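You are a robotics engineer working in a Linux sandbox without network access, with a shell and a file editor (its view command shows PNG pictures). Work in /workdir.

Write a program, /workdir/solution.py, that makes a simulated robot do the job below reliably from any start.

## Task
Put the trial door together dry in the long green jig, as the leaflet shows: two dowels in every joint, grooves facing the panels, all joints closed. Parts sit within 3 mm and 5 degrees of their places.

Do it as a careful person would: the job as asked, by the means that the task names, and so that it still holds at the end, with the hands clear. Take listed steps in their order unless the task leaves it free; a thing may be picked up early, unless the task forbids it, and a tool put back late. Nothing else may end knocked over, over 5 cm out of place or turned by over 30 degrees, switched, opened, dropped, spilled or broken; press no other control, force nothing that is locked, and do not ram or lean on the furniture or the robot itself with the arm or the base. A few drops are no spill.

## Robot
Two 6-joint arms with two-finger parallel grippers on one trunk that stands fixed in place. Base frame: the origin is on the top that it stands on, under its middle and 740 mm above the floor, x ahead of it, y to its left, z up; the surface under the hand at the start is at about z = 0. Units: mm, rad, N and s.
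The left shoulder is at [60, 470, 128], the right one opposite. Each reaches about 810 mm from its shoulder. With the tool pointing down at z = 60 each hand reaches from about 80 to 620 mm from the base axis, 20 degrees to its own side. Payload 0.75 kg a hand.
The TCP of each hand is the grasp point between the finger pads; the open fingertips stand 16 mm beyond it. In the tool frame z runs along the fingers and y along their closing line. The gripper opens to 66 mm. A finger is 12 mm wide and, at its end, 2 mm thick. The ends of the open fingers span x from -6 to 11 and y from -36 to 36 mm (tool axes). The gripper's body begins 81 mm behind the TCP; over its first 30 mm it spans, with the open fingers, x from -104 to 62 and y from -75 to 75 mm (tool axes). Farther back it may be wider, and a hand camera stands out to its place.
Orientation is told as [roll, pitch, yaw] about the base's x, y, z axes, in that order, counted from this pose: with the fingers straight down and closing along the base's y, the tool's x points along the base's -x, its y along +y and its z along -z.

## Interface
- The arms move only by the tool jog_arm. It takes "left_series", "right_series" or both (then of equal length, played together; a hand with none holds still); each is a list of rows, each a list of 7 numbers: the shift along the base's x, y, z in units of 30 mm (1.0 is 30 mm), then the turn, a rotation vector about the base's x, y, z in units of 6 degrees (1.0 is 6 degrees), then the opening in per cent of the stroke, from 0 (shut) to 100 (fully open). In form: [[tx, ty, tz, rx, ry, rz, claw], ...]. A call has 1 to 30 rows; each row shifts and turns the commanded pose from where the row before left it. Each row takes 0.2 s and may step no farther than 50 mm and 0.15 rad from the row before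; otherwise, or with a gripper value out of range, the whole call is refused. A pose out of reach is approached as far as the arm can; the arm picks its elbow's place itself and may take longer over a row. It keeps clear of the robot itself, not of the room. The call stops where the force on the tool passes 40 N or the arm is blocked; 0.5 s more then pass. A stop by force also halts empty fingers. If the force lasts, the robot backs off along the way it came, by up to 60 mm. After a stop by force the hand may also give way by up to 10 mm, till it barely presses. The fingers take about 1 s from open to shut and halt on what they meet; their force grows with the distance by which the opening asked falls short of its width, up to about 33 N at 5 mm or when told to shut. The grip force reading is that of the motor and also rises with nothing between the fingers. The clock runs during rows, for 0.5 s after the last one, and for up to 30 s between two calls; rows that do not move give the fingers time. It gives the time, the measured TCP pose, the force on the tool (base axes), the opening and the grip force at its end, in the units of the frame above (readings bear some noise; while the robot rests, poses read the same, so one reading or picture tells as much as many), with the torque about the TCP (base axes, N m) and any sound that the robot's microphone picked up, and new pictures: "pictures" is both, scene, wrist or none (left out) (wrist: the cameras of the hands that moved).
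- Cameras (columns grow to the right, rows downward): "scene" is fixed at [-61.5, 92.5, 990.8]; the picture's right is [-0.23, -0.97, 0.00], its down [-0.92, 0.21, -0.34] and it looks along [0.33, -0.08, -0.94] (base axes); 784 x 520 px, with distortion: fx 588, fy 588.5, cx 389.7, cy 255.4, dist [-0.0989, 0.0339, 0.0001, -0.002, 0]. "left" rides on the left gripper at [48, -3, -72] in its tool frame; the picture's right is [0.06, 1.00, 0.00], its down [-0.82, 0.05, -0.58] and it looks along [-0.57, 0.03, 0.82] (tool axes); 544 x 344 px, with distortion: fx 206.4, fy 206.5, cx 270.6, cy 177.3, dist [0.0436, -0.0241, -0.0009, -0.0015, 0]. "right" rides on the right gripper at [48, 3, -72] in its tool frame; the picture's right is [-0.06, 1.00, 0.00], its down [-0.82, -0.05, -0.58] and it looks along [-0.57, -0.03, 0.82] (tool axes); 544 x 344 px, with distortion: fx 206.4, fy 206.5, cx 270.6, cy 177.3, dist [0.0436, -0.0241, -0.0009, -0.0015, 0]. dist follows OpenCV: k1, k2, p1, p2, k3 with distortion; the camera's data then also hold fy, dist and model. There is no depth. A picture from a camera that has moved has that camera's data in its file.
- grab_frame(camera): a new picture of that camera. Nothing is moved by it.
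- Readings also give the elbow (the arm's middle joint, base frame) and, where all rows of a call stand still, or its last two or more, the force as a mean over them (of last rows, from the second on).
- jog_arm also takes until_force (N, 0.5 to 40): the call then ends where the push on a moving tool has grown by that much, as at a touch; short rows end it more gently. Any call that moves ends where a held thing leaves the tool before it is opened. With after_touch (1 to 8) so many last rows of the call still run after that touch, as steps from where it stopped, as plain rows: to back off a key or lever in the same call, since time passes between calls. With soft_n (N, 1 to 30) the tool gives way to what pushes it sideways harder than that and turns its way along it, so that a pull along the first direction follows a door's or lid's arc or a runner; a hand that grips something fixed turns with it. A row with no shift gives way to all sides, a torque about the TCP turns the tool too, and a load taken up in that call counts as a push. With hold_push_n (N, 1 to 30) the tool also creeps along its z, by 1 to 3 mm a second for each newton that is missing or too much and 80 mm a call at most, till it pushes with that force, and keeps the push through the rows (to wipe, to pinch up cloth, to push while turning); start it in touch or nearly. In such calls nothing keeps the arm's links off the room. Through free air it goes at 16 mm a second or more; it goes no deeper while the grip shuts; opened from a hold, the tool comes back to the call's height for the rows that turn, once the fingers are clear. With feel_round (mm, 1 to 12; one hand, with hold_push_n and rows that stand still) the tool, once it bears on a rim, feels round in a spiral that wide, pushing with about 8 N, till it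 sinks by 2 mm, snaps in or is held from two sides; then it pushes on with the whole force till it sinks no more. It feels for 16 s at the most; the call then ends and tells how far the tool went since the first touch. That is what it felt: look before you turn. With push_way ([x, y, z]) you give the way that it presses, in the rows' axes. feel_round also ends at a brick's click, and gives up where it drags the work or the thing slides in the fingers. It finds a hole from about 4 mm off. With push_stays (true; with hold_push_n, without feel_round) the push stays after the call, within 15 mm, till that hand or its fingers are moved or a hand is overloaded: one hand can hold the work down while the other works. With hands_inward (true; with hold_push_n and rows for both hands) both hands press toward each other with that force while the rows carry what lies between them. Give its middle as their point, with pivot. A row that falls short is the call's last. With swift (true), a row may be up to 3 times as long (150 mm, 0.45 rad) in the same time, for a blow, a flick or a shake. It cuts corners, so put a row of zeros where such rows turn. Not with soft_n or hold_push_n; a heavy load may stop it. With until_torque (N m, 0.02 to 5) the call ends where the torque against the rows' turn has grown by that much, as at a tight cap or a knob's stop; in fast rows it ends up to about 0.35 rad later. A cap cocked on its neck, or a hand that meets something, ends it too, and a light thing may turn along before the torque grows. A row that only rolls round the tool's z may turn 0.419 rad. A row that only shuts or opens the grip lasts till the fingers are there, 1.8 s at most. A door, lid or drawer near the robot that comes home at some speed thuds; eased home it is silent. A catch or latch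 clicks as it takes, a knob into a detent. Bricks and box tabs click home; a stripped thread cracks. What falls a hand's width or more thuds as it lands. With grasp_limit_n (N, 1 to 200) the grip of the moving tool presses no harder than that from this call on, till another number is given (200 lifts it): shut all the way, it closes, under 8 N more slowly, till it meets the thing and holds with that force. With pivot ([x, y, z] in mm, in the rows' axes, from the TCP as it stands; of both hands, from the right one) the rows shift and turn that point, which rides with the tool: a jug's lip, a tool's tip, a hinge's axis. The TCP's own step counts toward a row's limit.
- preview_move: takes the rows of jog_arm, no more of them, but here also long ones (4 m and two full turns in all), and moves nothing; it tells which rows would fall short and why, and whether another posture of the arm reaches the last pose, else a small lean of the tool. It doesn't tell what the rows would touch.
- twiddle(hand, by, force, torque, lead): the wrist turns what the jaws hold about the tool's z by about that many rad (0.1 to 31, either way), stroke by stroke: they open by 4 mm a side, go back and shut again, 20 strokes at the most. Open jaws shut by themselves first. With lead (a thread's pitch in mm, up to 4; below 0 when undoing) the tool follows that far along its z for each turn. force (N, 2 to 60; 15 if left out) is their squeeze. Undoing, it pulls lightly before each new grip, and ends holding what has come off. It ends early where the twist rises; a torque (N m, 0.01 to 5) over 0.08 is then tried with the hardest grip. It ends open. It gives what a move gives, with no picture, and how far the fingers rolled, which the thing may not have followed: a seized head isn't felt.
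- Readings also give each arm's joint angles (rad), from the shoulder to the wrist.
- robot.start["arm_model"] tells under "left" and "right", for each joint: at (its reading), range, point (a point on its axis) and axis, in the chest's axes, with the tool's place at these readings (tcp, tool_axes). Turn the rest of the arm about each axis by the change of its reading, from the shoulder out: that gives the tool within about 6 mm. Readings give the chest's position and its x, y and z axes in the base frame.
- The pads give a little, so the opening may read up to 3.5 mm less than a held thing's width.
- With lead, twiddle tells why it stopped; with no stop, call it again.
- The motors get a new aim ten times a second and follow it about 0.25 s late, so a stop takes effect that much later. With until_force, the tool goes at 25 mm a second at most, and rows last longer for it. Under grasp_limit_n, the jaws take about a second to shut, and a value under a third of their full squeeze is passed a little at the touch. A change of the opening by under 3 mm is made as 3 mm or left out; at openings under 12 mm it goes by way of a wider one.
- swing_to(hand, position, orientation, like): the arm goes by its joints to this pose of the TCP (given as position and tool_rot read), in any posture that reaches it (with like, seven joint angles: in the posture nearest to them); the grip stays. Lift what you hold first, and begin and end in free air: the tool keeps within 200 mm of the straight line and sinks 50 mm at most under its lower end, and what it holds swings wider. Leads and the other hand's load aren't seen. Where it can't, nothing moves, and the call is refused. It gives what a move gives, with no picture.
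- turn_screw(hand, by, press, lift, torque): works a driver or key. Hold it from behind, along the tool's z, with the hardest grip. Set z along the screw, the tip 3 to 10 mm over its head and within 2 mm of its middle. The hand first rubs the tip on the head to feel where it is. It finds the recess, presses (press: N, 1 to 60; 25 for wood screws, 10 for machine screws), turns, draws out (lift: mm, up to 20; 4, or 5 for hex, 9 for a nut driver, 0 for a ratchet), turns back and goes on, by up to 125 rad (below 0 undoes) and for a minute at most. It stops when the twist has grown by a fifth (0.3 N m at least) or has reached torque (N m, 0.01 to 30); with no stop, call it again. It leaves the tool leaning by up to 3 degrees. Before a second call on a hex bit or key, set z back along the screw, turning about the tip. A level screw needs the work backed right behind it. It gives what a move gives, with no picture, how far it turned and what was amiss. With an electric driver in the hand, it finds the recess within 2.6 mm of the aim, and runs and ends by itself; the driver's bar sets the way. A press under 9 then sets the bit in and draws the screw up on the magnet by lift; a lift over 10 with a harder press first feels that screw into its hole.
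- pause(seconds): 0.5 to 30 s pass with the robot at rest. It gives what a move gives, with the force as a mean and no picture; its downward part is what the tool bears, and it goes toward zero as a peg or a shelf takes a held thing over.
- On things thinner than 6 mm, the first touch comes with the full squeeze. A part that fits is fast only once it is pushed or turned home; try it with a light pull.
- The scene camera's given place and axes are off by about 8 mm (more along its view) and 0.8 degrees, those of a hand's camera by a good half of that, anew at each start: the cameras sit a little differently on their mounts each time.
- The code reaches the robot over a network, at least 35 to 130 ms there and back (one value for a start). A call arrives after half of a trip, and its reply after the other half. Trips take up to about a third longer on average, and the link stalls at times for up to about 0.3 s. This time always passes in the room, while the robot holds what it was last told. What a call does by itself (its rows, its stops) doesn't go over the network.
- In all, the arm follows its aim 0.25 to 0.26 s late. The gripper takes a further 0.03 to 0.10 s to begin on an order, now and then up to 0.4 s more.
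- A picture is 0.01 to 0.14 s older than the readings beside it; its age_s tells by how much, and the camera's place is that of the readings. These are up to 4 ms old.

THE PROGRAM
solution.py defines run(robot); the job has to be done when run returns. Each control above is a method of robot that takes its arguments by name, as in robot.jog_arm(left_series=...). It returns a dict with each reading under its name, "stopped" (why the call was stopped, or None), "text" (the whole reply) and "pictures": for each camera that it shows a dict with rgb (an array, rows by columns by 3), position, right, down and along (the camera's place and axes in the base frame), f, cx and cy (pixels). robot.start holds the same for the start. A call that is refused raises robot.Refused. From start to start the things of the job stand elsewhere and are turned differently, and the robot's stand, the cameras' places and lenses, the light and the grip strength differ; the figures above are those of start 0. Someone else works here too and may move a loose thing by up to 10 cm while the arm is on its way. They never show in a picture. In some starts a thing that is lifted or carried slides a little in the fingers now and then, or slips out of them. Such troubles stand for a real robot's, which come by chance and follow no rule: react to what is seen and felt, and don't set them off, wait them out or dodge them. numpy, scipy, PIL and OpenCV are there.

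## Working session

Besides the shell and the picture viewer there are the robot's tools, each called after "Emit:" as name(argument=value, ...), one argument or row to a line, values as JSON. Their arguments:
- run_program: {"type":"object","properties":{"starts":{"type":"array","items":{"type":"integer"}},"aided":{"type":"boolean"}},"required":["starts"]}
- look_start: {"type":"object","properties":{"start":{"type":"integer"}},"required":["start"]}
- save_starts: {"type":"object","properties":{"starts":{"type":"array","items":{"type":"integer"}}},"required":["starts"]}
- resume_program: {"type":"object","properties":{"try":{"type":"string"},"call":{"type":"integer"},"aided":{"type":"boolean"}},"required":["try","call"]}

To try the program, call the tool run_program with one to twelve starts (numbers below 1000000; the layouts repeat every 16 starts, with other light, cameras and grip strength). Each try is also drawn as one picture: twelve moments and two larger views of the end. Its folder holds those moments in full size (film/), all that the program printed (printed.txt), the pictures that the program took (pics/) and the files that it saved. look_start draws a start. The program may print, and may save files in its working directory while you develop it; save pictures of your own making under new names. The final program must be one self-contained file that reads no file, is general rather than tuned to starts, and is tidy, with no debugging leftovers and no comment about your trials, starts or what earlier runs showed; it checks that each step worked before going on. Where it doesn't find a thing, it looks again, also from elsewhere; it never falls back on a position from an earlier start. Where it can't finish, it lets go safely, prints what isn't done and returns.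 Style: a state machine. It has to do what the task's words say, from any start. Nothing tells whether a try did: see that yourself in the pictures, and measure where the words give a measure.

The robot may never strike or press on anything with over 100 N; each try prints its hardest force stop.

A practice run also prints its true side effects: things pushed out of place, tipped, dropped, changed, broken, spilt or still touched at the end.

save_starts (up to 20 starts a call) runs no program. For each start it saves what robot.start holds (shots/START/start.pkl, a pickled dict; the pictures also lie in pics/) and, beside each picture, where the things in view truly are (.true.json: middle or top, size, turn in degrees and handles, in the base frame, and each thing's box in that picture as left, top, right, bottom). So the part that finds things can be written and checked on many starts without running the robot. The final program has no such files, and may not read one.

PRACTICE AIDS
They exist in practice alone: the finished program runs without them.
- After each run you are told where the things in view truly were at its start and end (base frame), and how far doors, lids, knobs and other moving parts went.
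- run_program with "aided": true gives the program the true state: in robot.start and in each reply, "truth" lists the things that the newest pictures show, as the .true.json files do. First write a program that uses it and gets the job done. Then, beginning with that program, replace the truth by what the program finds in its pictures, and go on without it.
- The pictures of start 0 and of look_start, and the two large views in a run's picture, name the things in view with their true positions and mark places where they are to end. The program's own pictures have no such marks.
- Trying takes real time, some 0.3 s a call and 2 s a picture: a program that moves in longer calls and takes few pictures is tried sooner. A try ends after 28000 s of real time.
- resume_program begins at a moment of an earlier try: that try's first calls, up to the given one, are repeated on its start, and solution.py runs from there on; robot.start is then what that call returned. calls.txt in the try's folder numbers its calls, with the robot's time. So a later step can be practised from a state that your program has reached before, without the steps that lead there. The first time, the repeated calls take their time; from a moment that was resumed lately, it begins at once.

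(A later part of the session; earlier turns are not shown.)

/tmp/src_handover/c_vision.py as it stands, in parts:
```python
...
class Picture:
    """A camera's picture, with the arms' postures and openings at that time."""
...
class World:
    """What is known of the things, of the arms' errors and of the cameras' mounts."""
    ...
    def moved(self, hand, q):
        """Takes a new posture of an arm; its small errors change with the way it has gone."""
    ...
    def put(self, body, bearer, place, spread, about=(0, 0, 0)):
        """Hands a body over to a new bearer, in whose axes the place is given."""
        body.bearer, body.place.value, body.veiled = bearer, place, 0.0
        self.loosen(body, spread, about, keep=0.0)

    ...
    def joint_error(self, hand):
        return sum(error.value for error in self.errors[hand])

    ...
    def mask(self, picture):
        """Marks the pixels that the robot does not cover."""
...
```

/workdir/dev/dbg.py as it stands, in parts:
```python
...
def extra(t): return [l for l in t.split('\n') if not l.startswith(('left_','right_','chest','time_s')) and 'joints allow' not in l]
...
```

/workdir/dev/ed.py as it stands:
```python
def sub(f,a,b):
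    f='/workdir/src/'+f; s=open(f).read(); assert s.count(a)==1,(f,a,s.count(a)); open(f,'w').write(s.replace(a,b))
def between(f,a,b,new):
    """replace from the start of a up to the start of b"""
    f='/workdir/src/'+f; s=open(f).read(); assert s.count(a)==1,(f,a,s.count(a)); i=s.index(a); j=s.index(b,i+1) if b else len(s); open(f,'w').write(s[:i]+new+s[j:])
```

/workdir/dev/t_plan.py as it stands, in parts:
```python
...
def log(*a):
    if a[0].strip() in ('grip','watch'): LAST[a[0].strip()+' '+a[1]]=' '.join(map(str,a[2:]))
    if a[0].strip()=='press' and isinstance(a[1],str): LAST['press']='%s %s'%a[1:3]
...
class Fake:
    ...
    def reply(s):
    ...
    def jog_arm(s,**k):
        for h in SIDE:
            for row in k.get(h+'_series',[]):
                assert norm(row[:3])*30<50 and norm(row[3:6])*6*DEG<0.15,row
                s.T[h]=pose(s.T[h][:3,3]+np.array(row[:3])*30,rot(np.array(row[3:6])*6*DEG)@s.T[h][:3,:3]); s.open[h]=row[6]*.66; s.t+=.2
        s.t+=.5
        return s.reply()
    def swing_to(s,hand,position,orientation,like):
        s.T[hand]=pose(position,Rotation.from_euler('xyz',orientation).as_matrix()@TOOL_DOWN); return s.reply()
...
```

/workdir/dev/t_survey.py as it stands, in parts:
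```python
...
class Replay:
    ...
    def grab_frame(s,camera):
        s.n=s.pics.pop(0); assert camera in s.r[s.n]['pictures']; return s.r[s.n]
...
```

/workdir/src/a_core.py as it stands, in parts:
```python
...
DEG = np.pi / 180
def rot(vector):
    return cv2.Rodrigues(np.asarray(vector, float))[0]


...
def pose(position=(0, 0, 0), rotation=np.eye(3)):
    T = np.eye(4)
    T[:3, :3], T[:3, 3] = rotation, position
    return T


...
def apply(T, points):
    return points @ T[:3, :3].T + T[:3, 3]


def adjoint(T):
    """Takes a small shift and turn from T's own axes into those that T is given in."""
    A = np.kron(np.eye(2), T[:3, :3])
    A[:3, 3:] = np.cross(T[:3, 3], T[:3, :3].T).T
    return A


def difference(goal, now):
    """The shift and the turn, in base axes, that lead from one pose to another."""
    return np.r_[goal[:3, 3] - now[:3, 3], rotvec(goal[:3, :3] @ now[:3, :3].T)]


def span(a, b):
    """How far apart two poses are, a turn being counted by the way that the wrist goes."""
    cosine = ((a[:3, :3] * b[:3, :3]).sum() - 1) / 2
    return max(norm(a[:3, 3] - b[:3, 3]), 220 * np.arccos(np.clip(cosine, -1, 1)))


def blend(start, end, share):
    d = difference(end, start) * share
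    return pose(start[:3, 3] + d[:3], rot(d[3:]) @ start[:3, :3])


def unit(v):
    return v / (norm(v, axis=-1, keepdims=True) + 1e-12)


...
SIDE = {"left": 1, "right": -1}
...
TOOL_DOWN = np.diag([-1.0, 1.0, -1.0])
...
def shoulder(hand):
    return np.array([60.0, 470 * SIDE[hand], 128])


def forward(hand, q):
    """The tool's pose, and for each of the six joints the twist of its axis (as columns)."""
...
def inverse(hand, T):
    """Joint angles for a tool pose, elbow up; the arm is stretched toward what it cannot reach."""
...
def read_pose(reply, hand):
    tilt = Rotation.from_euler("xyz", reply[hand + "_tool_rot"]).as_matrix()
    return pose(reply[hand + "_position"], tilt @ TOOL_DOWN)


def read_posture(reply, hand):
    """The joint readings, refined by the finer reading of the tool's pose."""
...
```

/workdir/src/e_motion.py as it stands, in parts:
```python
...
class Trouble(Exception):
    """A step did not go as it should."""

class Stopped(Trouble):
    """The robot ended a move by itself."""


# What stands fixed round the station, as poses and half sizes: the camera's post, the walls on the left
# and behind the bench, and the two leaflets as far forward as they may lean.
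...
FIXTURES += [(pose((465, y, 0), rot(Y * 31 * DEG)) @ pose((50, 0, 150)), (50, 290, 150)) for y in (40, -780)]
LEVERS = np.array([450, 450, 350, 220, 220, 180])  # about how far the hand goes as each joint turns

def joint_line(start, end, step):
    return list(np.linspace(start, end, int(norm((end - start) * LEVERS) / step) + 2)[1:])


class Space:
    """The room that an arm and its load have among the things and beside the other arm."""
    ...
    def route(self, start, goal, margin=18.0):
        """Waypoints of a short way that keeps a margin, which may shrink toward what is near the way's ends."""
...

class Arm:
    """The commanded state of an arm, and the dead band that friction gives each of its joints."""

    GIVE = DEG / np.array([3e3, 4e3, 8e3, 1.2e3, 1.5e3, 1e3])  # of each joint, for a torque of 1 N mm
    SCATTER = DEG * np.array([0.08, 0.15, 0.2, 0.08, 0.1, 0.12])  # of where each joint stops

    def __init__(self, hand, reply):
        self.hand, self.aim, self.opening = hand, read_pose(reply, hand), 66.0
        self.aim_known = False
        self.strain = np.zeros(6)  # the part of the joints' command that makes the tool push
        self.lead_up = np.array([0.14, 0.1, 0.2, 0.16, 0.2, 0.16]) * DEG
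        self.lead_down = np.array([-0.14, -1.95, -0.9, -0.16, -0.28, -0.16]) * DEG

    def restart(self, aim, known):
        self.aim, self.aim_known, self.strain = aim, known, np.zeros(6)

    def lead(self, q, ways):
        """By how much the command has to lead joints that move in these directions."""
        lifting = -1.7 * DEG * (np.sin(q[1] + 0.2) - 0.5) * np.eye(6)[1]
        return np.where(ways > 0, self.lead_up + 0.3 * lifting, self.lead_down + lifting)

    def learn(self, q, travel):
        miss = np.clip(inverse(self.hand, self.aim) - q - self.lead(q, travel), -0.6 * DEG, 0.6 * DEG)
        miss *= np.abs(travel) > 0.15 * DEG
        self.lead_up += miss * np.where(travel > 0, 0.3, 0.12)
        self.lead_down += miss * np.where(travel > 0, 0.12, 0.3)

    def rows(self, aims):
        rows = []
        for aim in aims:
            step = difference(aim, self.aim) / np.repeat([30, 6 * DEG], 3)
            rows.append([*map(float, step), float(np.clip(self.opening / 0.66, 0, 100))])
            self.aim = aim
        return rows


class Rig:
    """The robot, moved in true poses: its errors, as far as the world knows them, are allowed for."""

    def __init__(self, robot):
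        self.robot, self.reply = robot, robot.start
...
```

```bash
cd /workdir && cp -r src /tmp/src_s4 && cat > /tmp/e.py <<'EOF'
exec(open('/workdir/dev/ed.py').read())
between('e_motion.py','class Arm:',None,'''class Arm:
    """The commanded state of an arm, and the dead band that friction gives each of its joints."""

    SCATTER = DEG * np.array([0.08, 0.12, 0.14, 0.09, 0.11, 0.1])  # of where each joint stops

    def __init__(self, hand, reply):
        self.hand, self.aim, self.opening = hand, read_pose(reply, hand), 66.0
        self.leads = np.array([(-0.1, -0.2, -0.77, -0.13, -0.35, -0.11), (0.12, 0.8, 0.27, 0.18, 0.21, 0.11)]) * DEG

    def lead(self, q, ways):
        """By how much the command has to lead joints that move these ways, or that are to stay put."""
        reach = norm((apply(forward(self.hand, q)[0], -80 * Z) - shoulder(self.hand))[:2])
        back, forth = self.leads - np.outer((0.0052, 0.00245), np.eye(6)[1]) * reach * DEG
        return (forth + back) / 2 + np.sign(ways) * (forth - back) / 2

    def learn(self, q, travel):
        miss = np.clip(inverse(self.hand, self.aim) - q - self.lead(q, travel), -0.4 * DEG, 0.4 * DEG)
        self.leads += miss * (travel != 0) * (0.12 + np.outer((-0.06, 0.06), np.sign(travel)))

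    def commands(self, q, postures):
        """Commanded poses that take the joints through postures, and each joint's last stretch of travel."""
        aims, travel = [], np.zeros(6)
        for posture in postures:
            change = posture - q
            moves = np.abs(change) > np.where(change * travel > 0, 0.0, 0.04 * DEG)
            travel = np.where(moves, change + travel * (change * travel > 0), travel)
            q = q + change * moves
            aims.append(forward(self.hand, q + self.lead(q, travel))[0])
        return aims + aims[-1:], travel

    def rows(self, aims):
        rows = []
        for aim in aims:
            step = np.round(difference(aim, self.aim) / ROW_UNITS, 3)
            rows.append([*map(float, step), float(np.clip(self.opening / 0.66, 0, 100))])
            self.aim = shifted(self.aim, step * ROW_UNITS)
        return rows


class Rig:
    """The robot, moved in true poses: its errors, as far as the world knows them, are allowed for."""

    def __init__(self, robot):
        self.robot, self.reply = robot, robot.start
        self.arms = {h: Arm(h, self.reply) for h in SIDE}
        told = {name: Picture(name, data, self.reply).told for name, data in self.reply["pictures"].items()}
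        self.world = World(told["scene"], {h: inv(read_pose(self.reply, h)) @ told[h] for h in SIDE},
                           {h: read_posture(self.reply, h) for h in SIDE})

    def take(self, reply):
        self.reply = reply
        for hand in SIDE:
            self.world.moved(hand, read_posture(reply, hand))

    def width(self, hand):
        return self.reply[hand + "_grip_width"]

    def force(self, hand):
        return np.array(self.reply.get(hand + "_mean force", self.reply[hand + "_ft_force"]))

    def picture(self, camera):
        data = self.robot.grab_frame(camera=camera)["pictures"][camera]
        return self.world.mask(Picture(camera, data, self.reply))

    def play(self, aims, **options):
        """Sends commanded poses, one for each row.  Tells whether the call was cut short."""
        count = max(map(len, aims.values()))
        for first in range(0, count, 30):
            series = {h + "_series": self.arms[h].rows((a + a[-1:] * count)[first:min(first + 30, count)])
                      for h, a in aims.items()}
            self.take(self.robot.jog_arm(**series, **options))
            if self.reply["stopped"] or "out of reach" in self.reply["text"]:
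                return True
        return False

    def swing(self, hand, command):
        """Gives the joints a command outright, which leaves the commanded pose exactly known."""
        aim = forward(hand, command)[0]
        angles = Rotation.from_matrix(aim[:3, :3] @ TOOL_DOWN).as_euler("xyz")
        self.take(self.robot.swing_to(hand=hand, position=aim[:3, 3].tolist(), orientation=angles.tolist(),
                                      like=np.insert(command, 2, 0).tolist()))
        self.arms[hand].aim = aim

    def relax(self, hand):
        """Lets an arm stay where it is without pushing."""
        q = self.world.q[hand]
        try:
            self.swing(hand, q + self.arms[hand].lead(q, 0))
        except self.robot.Refused:
            log('  RELAX REFUSED')
            self.arms[hand].aim = read_pose(self.reply, hand)

    def follow(self, paths):
        """Takes one arm or both through lists of joint readings."""
        plans = {hand: self.arms[hand].commands(self.world.q[hand], path) for hand, path in paths.items()}
        if self.play({hand: aims for hand, (aims, _) in plans.items()}):
            for hand in paths:
                self.relax(hand)
            raise Trouble("a move was cut short")
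        return {hand: travel for hand, (_, travel) in plans.items()}

    def free_move(self, paths):
        for hand, travel in self.follow(paths).items():
            log('    lead', hand, np.sign(travel), (inverse(hand, self.arms[hand].aim) - self.world.q[hand] - self.arms[hand].lead(self.world.q[hand], travel)) / DEG)
            self.arms[hand].learn(self.world.q[hand], travel)

    def line(self, hand, waypoints, step=24.0):
        """Joint readings along straight lines through true poses."""
        poses = [self.world.tool(hand)]
        for goal in waypoints:
            count = int(span(goal, poses[-1]) / step) + 1
            poses += [blend(poses[-1], goal, share) for share in np.arange(1, count + 1) / count]
        return np.array([inverse(hand, T) - self.world.joint_error(hand) for T in poses[1:]])

    def go(self, hand, *waypoints, step=24.0):
        self.free_move({hand: self.line(hand, waypoints, step)})

    def travel(self, hand, goal):
        """Goes to a pose by a way that is clear of everything known."""
        self.go(hand, *Space(self, hand).route(self.world.tool(hand), goal))

    def effects(self, hand, point):
        """The shift of a point that rides with the tool, and the turn, that each joint gives."""
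        tool, axes = forward(hand, self.world.q[hand] + self.world.joint_error(hand))
        return adjoint(pose(-apply(tool, point))) @ axes

    def nudge(self, hand, goal, point, limits):
        """A fine move by only those joints that are worth their scatter, judged at a point of the tool."""
        wanted = np.r_[difference(goal @ pose(point), self.world.tool(hand) @ pose(point)) / limits, np.zeros(6)]
        effects = np.r_[self.effects(hand, point) / np.reshape(limits, (6, 1)), np.eye(6) / (6 * DEG)]
        choices = []
        for used in list(product((0, 1), repeat=6))[1:]:
            change = np.linalg.lstsq(effects * used, wanted, rcond=1e-9)[0] * used
            choices.append((norm(effects @ change - wanted)**2 + norm(effects * used * Arm.SCATTER)**2, change))
        q, change = self.world.q[hand], min(choices, key=lambda choice: choice[0])[1]
        run_up = -0.4 * DEG * np.sign(change) * (np.abs(change) < 0.2 * DEG)  # a joint sticks at shorter steps
        self.free_move({hand: [q + run_up] * 2 * int(run_up.any()) + joint_line(q, q + change, 8)})

    def sink(self, hand, point, depth):
        """Joint readings that lower a point of the tool by the shoulder alone, so that it cannot stray."""
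        q = self.world.q[hand]
        return joint_line(q, q - np.eye(6)[1] * depth / self.effects(hand, point)[2, 1], 3)

    def sweep(self, hand, path, point, sway=(0, 0)):
        """Follows a path in touch, while the wrist lets a point of the tool circle by so much along x and y."""
        if any(sway):
            path = [*path] + [path[-1]] * (28 - len(path))
            k = np.arange(1, len(path) + 1)[:, None]
            circle = np.c_[np.cos(0.9 * k), np.sin(0.9 * k)] * np.minimum(np.minimum(k, k[::-1] - 1) / 12, 1) * sway
            path += np.pad(circle @ inv(self.effects(hand, point)[[0, 1, 5], 3:]).T[:2], ((0, 0), (3, 0)))
        self.follow({hand: path})

    def bear(self, hand, force, seconds=3.0, **options):
        """Presses straight down for a while."""
        self.play({hand: [self.arms[hand].aim] * int(5 * seconds)}, hold_push_n=force, push_way=[0, 0, -1], **options)
        log('  bear', force, options, self.force(hand), extra(self.reply['text'])[:1], self.reply['time_s'])
        self.relax(hand)

    def jaws(self, hand, opening):
        self.arms[hand].opening = opening
        self.play({hand: [self.arms[hand].aim] * 3})
''')
sub('e_motion.py','''            path += np.pad(circle''','''            path = path + np.pad(circle''')
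between('e_motion.py','class Stopped','# What stands fixed','')
sub('e_motion.py','''LEVERS =''','''ROW_UNITS = np.repeat([30, 6 * DEG], 3)
LEVERS =''')
between('a_core.py','def blend','def unit','''def shifted(T, d):
    """The pose that has this difference from another."""
    return pose(T[:3, 3] + d[:3], rot(d[3:]) @ T[:3, :3])


''')
sub('e_motion.py','''            poses += [blend(poses[-1], goal, share) for share in np.arange(1, count + 1) / count]''','''            poses += [shifted(poses[-1], difference(goal, poses[-1]) * (k + 1) / count) for k in range(count)]''')
EOF
python3 /tmp/e.py; cat dev/t_plan.py dev/t_survey.py; dev/lr 019_start4 0 32 200; dev/lr 019_start3 190 300 150 | tail -50
```

```text
"""t_plan.py x y [first piece]: kinematic dry run of the whole job, with no vision"""
exec(open('/workdir/dev/dbg.py').read())
LAST={}
def log(*a):
    if a[0].strip() in ('grip','watch'): LAST[a[0].strip()+' '+a[1]]=' '.join(map(str,a[2:]))
    if a[0].strip()=='press' and isinstance(a[1],str): LAST['press']='%s %s'%a[1:3]
def save(*a): pass
class Fake:
    Refused=KeyError
    def __init__(s):
        s.T=dict(HOME); s.open={h:66. for h in SIDE}; s.t=0; s.job=None
        d=pickle.load(open('/workdir/shots/0/start.pkl','rb')); s.start=d
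    def reply(s):
        r=dict(time_s=s.t,stopped=None,text='')
        for h in SIDE:
            T=s.T[h]; r[h+'_position']=T[:3,3]; r[h+'_tool_rot']=Rotation.from_matrix(T[:3,:3]@TOOL_DOWN).as_euler('xyz')
            r[h+'_joint angles']=np.insert(inverse(h,T),2,0); r[h+'_ft_force']=np.zeros(3); r[h+'_gripper_force']=0
            j=s.job; w=s.open[h]
            if j and j.part and (j.state in('grasp','hand_over') or j.part.bearer==h): w=max(w,j.part.shape.size[0]-1)
            r[h+'_grip_width']=w
        return r
    def jog_arm(s,**k):
        for h in SIDE:
            for row in k.get(h+'_series',[]):
                assert norm(row[:3])*30<50 and norm(row[3:6])*6*DEG<0.15,row
                s.T[h]=pose(s.T[h][:3,3]+np.array(row[:3])*30,rot(np.array(row[3:6])*6*DEG)@s.T[h][:3,:3]); s.open[h]=row[6]*.66; s.t+=.2
        s.t+=.5
        return s.reply()
    def swing_to(s,hand,position,orientation,like):
        s.T[hand]=pose(position,Rotation.from_euler('xyz',orientation).as_matrix()@TOOL_DOWN); return s.reply()
Arm.lead=lambda s,q,w:np.zeros(6); Arm.GIVE=Arm.GIVE*0; Job.look=lambda *a,**k:1.0
def build(x,y,first,rail=None):
    f=Fake(); j=Job(f); f.job=j; w=j.world; j.rig.take(f.reply()); J=pose((x,y,0)); Q=turn(Z*np.pi/2)
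    add=lambda s,p,R=np.eye(4):w.add(s,J@pose(p)@R,UNSURE)
    j.jig=add(JIG,(0,0,0)); j.rack=add(RACK,(-100,0,0)); add(LOWER_RAIL,*(rail or((46,248,6),Q))); add(UPPER_RAIL,(46,-248,6),Q)
    add(STILE,(-55,336,6),HALF_TURN); add(MUNTIN,(20,336,6)); add(STILE,(95,336,6)); add(PANEL,(30,-317,6),Q); add(PANEL,(30,-374,6),Q)
    for yy,*_ in FULL_RACK.pegs: w.add(DOWEL,pose((0,yy,RACK_FLOOR)),UNSURE,j.rack)
    jig=Piece('jig',JIG,None,None,np.eye(4)); jig.body=j.jig; j.pieces=leaflet(jig,first); j.state='choose'
    return f,j
if __name__=='__main__':
  f,j=build(float(sys.argv[1]),float(sys.argv[2]),sys.argv[3]); t0=time.time()
  while j.state:
    st=j.state
    try: j.state=getattr(j,st)()
    except Trouble as e: print('TROUBLE',st,j.piece.name,e,LAST); raise
    if st=='check': print('%-28s t=%4.0f cpu=%3.0f'%(j.piece.name,f.t,time.time()-t0),'; '.join(k+' '+v for k,v in LAST.items())); LAST.clear()
"""t_survey.py run... : replays the recorded calls through the survey"""
exec(open('/workdir/dev/dbg.py').read())
quiet=len(sys.argv)>2
def log(*a):
    if not quiet: print(*a)
def save(*a): pass
class Replay:
    def __init__(s,r): s.r=r; s.start=r[0]; s.pics=r.pics(); s.n=0
    def grab_frame(s,camera):
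        s.n=s.pics.pop(0); assert camera in s.r[s.n]['pictures']; return s.r[s.n]
    def __getattr__(s,k): return lambda **kw: s.r[s.pics[0]]
for name in sys.argv[1:]:
    t0=time.time(); j=Job(Replay(Run(name)))
    while j.state!='choose': j.state=getattr(j,j.state)()
    w=j.world; J=inv(w.place(j.jig)); names={v:k for k,v in globals().items() if isinstance(v,Shape)}
    print(name,'%.0fs'%(time.time()-t0),' '.join('%s%s'%(names[b.shape][:3],np.round((J@w.place(b))[:2,3]).astype(int)) for b in w.bodies[1:] if b.shape is not DOWEL))
[0] ## survey None t=0
[6] find [ 79. 400.4 36.1] [(array([342., -23.]), 331), (array([345., 193.]), 160), (array([ 342., -239.]), 233), (array([309., 217.]), -228)]
[6] find [ 24. 351. 20.] [(array([237., 1.]), 54), (array([390., 310.]), -51), (array([249., 196.]), -34), (array([ 231., -191.]), 11)]
[8] look left 0.80/496 0.73/332
[9] look right 0.89/512 0.00/0
[11] look left 0.55/226 0.67/163
[12] look right 0.82/224 0.71/129
[14] look left 0.86/232 0.41/95
[15] look right 0.75/222 0.00/0
[17] look left 0.99/548 0.63/364
[18] look right 0.99/514 0.68/199
[20] look left 0.66/558 0.72/221
[21] look right 0.71/576 0.72/119
[23] look left 0.89/316 0.84/335
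[24] look right 0.90/302 0.82/319
[26] look left 0.65/282 0.00/0
[27] look right 0.97/256 0.00/0
[27] find [ 12. 346. 42.] [(array([318., 211.]), 378), (array([ 375., -254.]), 708), (array([531., 7.]), 116), (array([555., 211.]), -309), (array([ 630., -194.]), -166)]
[27] find [ 12. 42. 180.05] [(array([420., 328.]), 476), (array([270., 328.]), 334), (array([234., 52.]), -117), (array([342., 328.]), 350), (array([ 66., 343.]), -30), (array([246., 442.]), 0)]
[27] find [ 5. 118. 188.] [(array([ 354., -317.]), 311), (array([ 306., -401.]), -108), (array([ 351., -359.]), 15), (array([ 360., -392.]), -1)]
[27] find [ 5. 118. 188.] [(array([ 306., -398.]), -65), (array([ 354., -365.]), 37), (array([ 360., -389.]), 67), (array([ 30., 190.]), -12)]
[29] look 0.00/0 0.96/183 0.92/170 0.97/207
[31] look 0.76/153 0.85/226 0.62/146 0.80/225
[31] bores [0.99 0.59] ends [[0.33, 1.0], [0.46, 0.3], [0.57, 0.97]]
[31] jig [325.8 -2.5 -0.7] [-0.18 -0.07 0.11] [array([-1.31, 0. , -0.21, 3.74, -1.09, -3.52]), array([ 0.17, -0.19, 0.14, -1.24, -1.29, 3.5 ])]
[31] [ 24. 351. 42.3] [-99.9 28. -0.1] [0.15 0.01 0.04]
[ 12. 346. 42.] [ 46.6 -247.7 5.7] [-0.22 -0.1 89.91]
[ 12. 346. 42.] [ -4.9 216. 5.7] [-0.25 -0.66 84.12]
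[ 12. 42. 180.05] [ 96. 334.3 7.2] [ 0.16 -0.22 -0.26]
[ 12. 42. 180.05] [ 19.8 333.4 7.3] [ 0.08 0.04 179.68]
[ 12. 42. 180.05] [-55.4 334.8 7.2] [ -0.34 0.06 -179.92]
[ 5. 118. 188.] [ 30. -315.8 5.4] [-0.28 1.03 89.82]
[ 5. 118. 188.] [ 30.6 -384.1 7.7] [ 0.15 0.1 102.2 ]
[31] ## choose None t=52
[31] grip left 13 30 0 0.0 64
[31] grip left 13 40 0 3.4 67
[31] ## reach bottom rail t=52
[214] nudge [ 0.21 0.45 -0.98 0.83 1.68 0.22]
[215] nudge [ 0.94 0.85 -0.97 0.78 1.77 0.43]
[216] nudge [-0.45 -0.44 -0.18 0.14 1.97 0.2 ]
[217] nudge [-0.62 0.06 -0.08 0.26 1.95 0.12]
[218] nudge [-0.61 0.03 -0.16 0.25 2.01 -0.28]
[219] look right 0.97/249 0.67/67 0.99/213 0.86/42
[220] look left 0.88/240 0.99/106 0.88/228 0.96/25
[220] align [-0.61 0.16 -0.23 0.28 2.12 -0.27]
[221] nudge [-0.05 -0.68 -0.38 0.06 1.97 0.02]
[222] nudge [ 0. -0.98 -1.13 0. 1.85 0.3 ]
[223] nudge [-0.33 -0.28 -0.13 0.12 1.96 0.31]
[224] nudge [-0.32 -0.22 -0.03 0.12 1.97 0.31]
[225] nudge [-0.15 -0.55 1.4 0.05 1.86 0.31]
[226] look right 0.97/244 0.71/65 0.99/211 0.93/42
[227] look left 0.86/246 1.00/107 0.88/222 0.95/22
[227] align [-0.04 -0.49 1.51 0.06 1.94 0.3 ]
[228] nudge [ 1.2 -0.47 0.86 0.11 1.68 -0.2 ]
[229] nudge [-0.17 1. -0.64 0.53 2.08 0.2 ]
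[230] nudge [ 1.13 -2.61 -0.89 -0.19 1.85 0.52]
[231] nudge [-0.2 0.06 -0.56 0.47 2.19 0.24]
[232] nudge [-0.3 0.53 -0.52 0.58 2.21 0.13]
[233] look right 0.97/242 0.72/68 0.99/212 0.90/40
[234] look left 0.87/245 1.00/110 0.88/218 1.00/21
[234] align [-0.27 0.65 -0.17 0.59 2.24 0.1 ]
[235] nudge [ 0.11 -0.69 -0.18 0.31 2.11 0.09]
[236] nudge [ 0.11 -0.69 -0.19 0.3 2.13 -0.3 ]
[237] nudge [-1.69 1.31 0.14 0.75 2.57 -0.3 ]
[238] nudge [-1.35 0.84 0.1 0.66 2.44 -0.07]
[239] nudge [ 1.59 -1.63 -1.23 0.11 1.76 0.18]
[240] look right 0.97/242 0.69/68 0.99/214 0.80/41
[241] look left 0.85/242 0.97/111 0.84/221 0.93/15
[241] align [ 1.57 -1.38 -1.14 0.17 1.88 0.24]
[241] Traceback (most recent call last):
 File "solution.py", line 1482, in run
 try: main(Recorder(robot))
 ~~~~^^^^^^^^^^^^^^^^^
 File "solution.py", line 1492, in run
 try: job.run()
 ~~~~~~~^^
 File "solution.py", line 1065, in run
 self.state = getattr(self, self.state)()
 ~~~~~~~~~~~~~~~~~~~~~~~~~^^
 File "solution.py", line 1335, in align
 self.settle(lambda: self.hover(5), self.lip(), self.limits() * ((2, 3, 1, 1, 1, 1) if self.piece.sideways else 1))
 ~~~~~~~~~~~^^^^^^^^^^^^^^^^^^^^^^^^^^^^^^^^^^^^^^^^^^^^^^^^^^^^^^^^^^^^^^^^^^^^^^^^^^^^^^^^^^^^^^^^^^^^^^^^^^^^^^^
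 File "solution.py", line 1328, in settle
 raise Trouble("the part cannot be brought into line")
<run_path>.Trouble: the part cannot be brought into line

[241] real 355.498330116272
```

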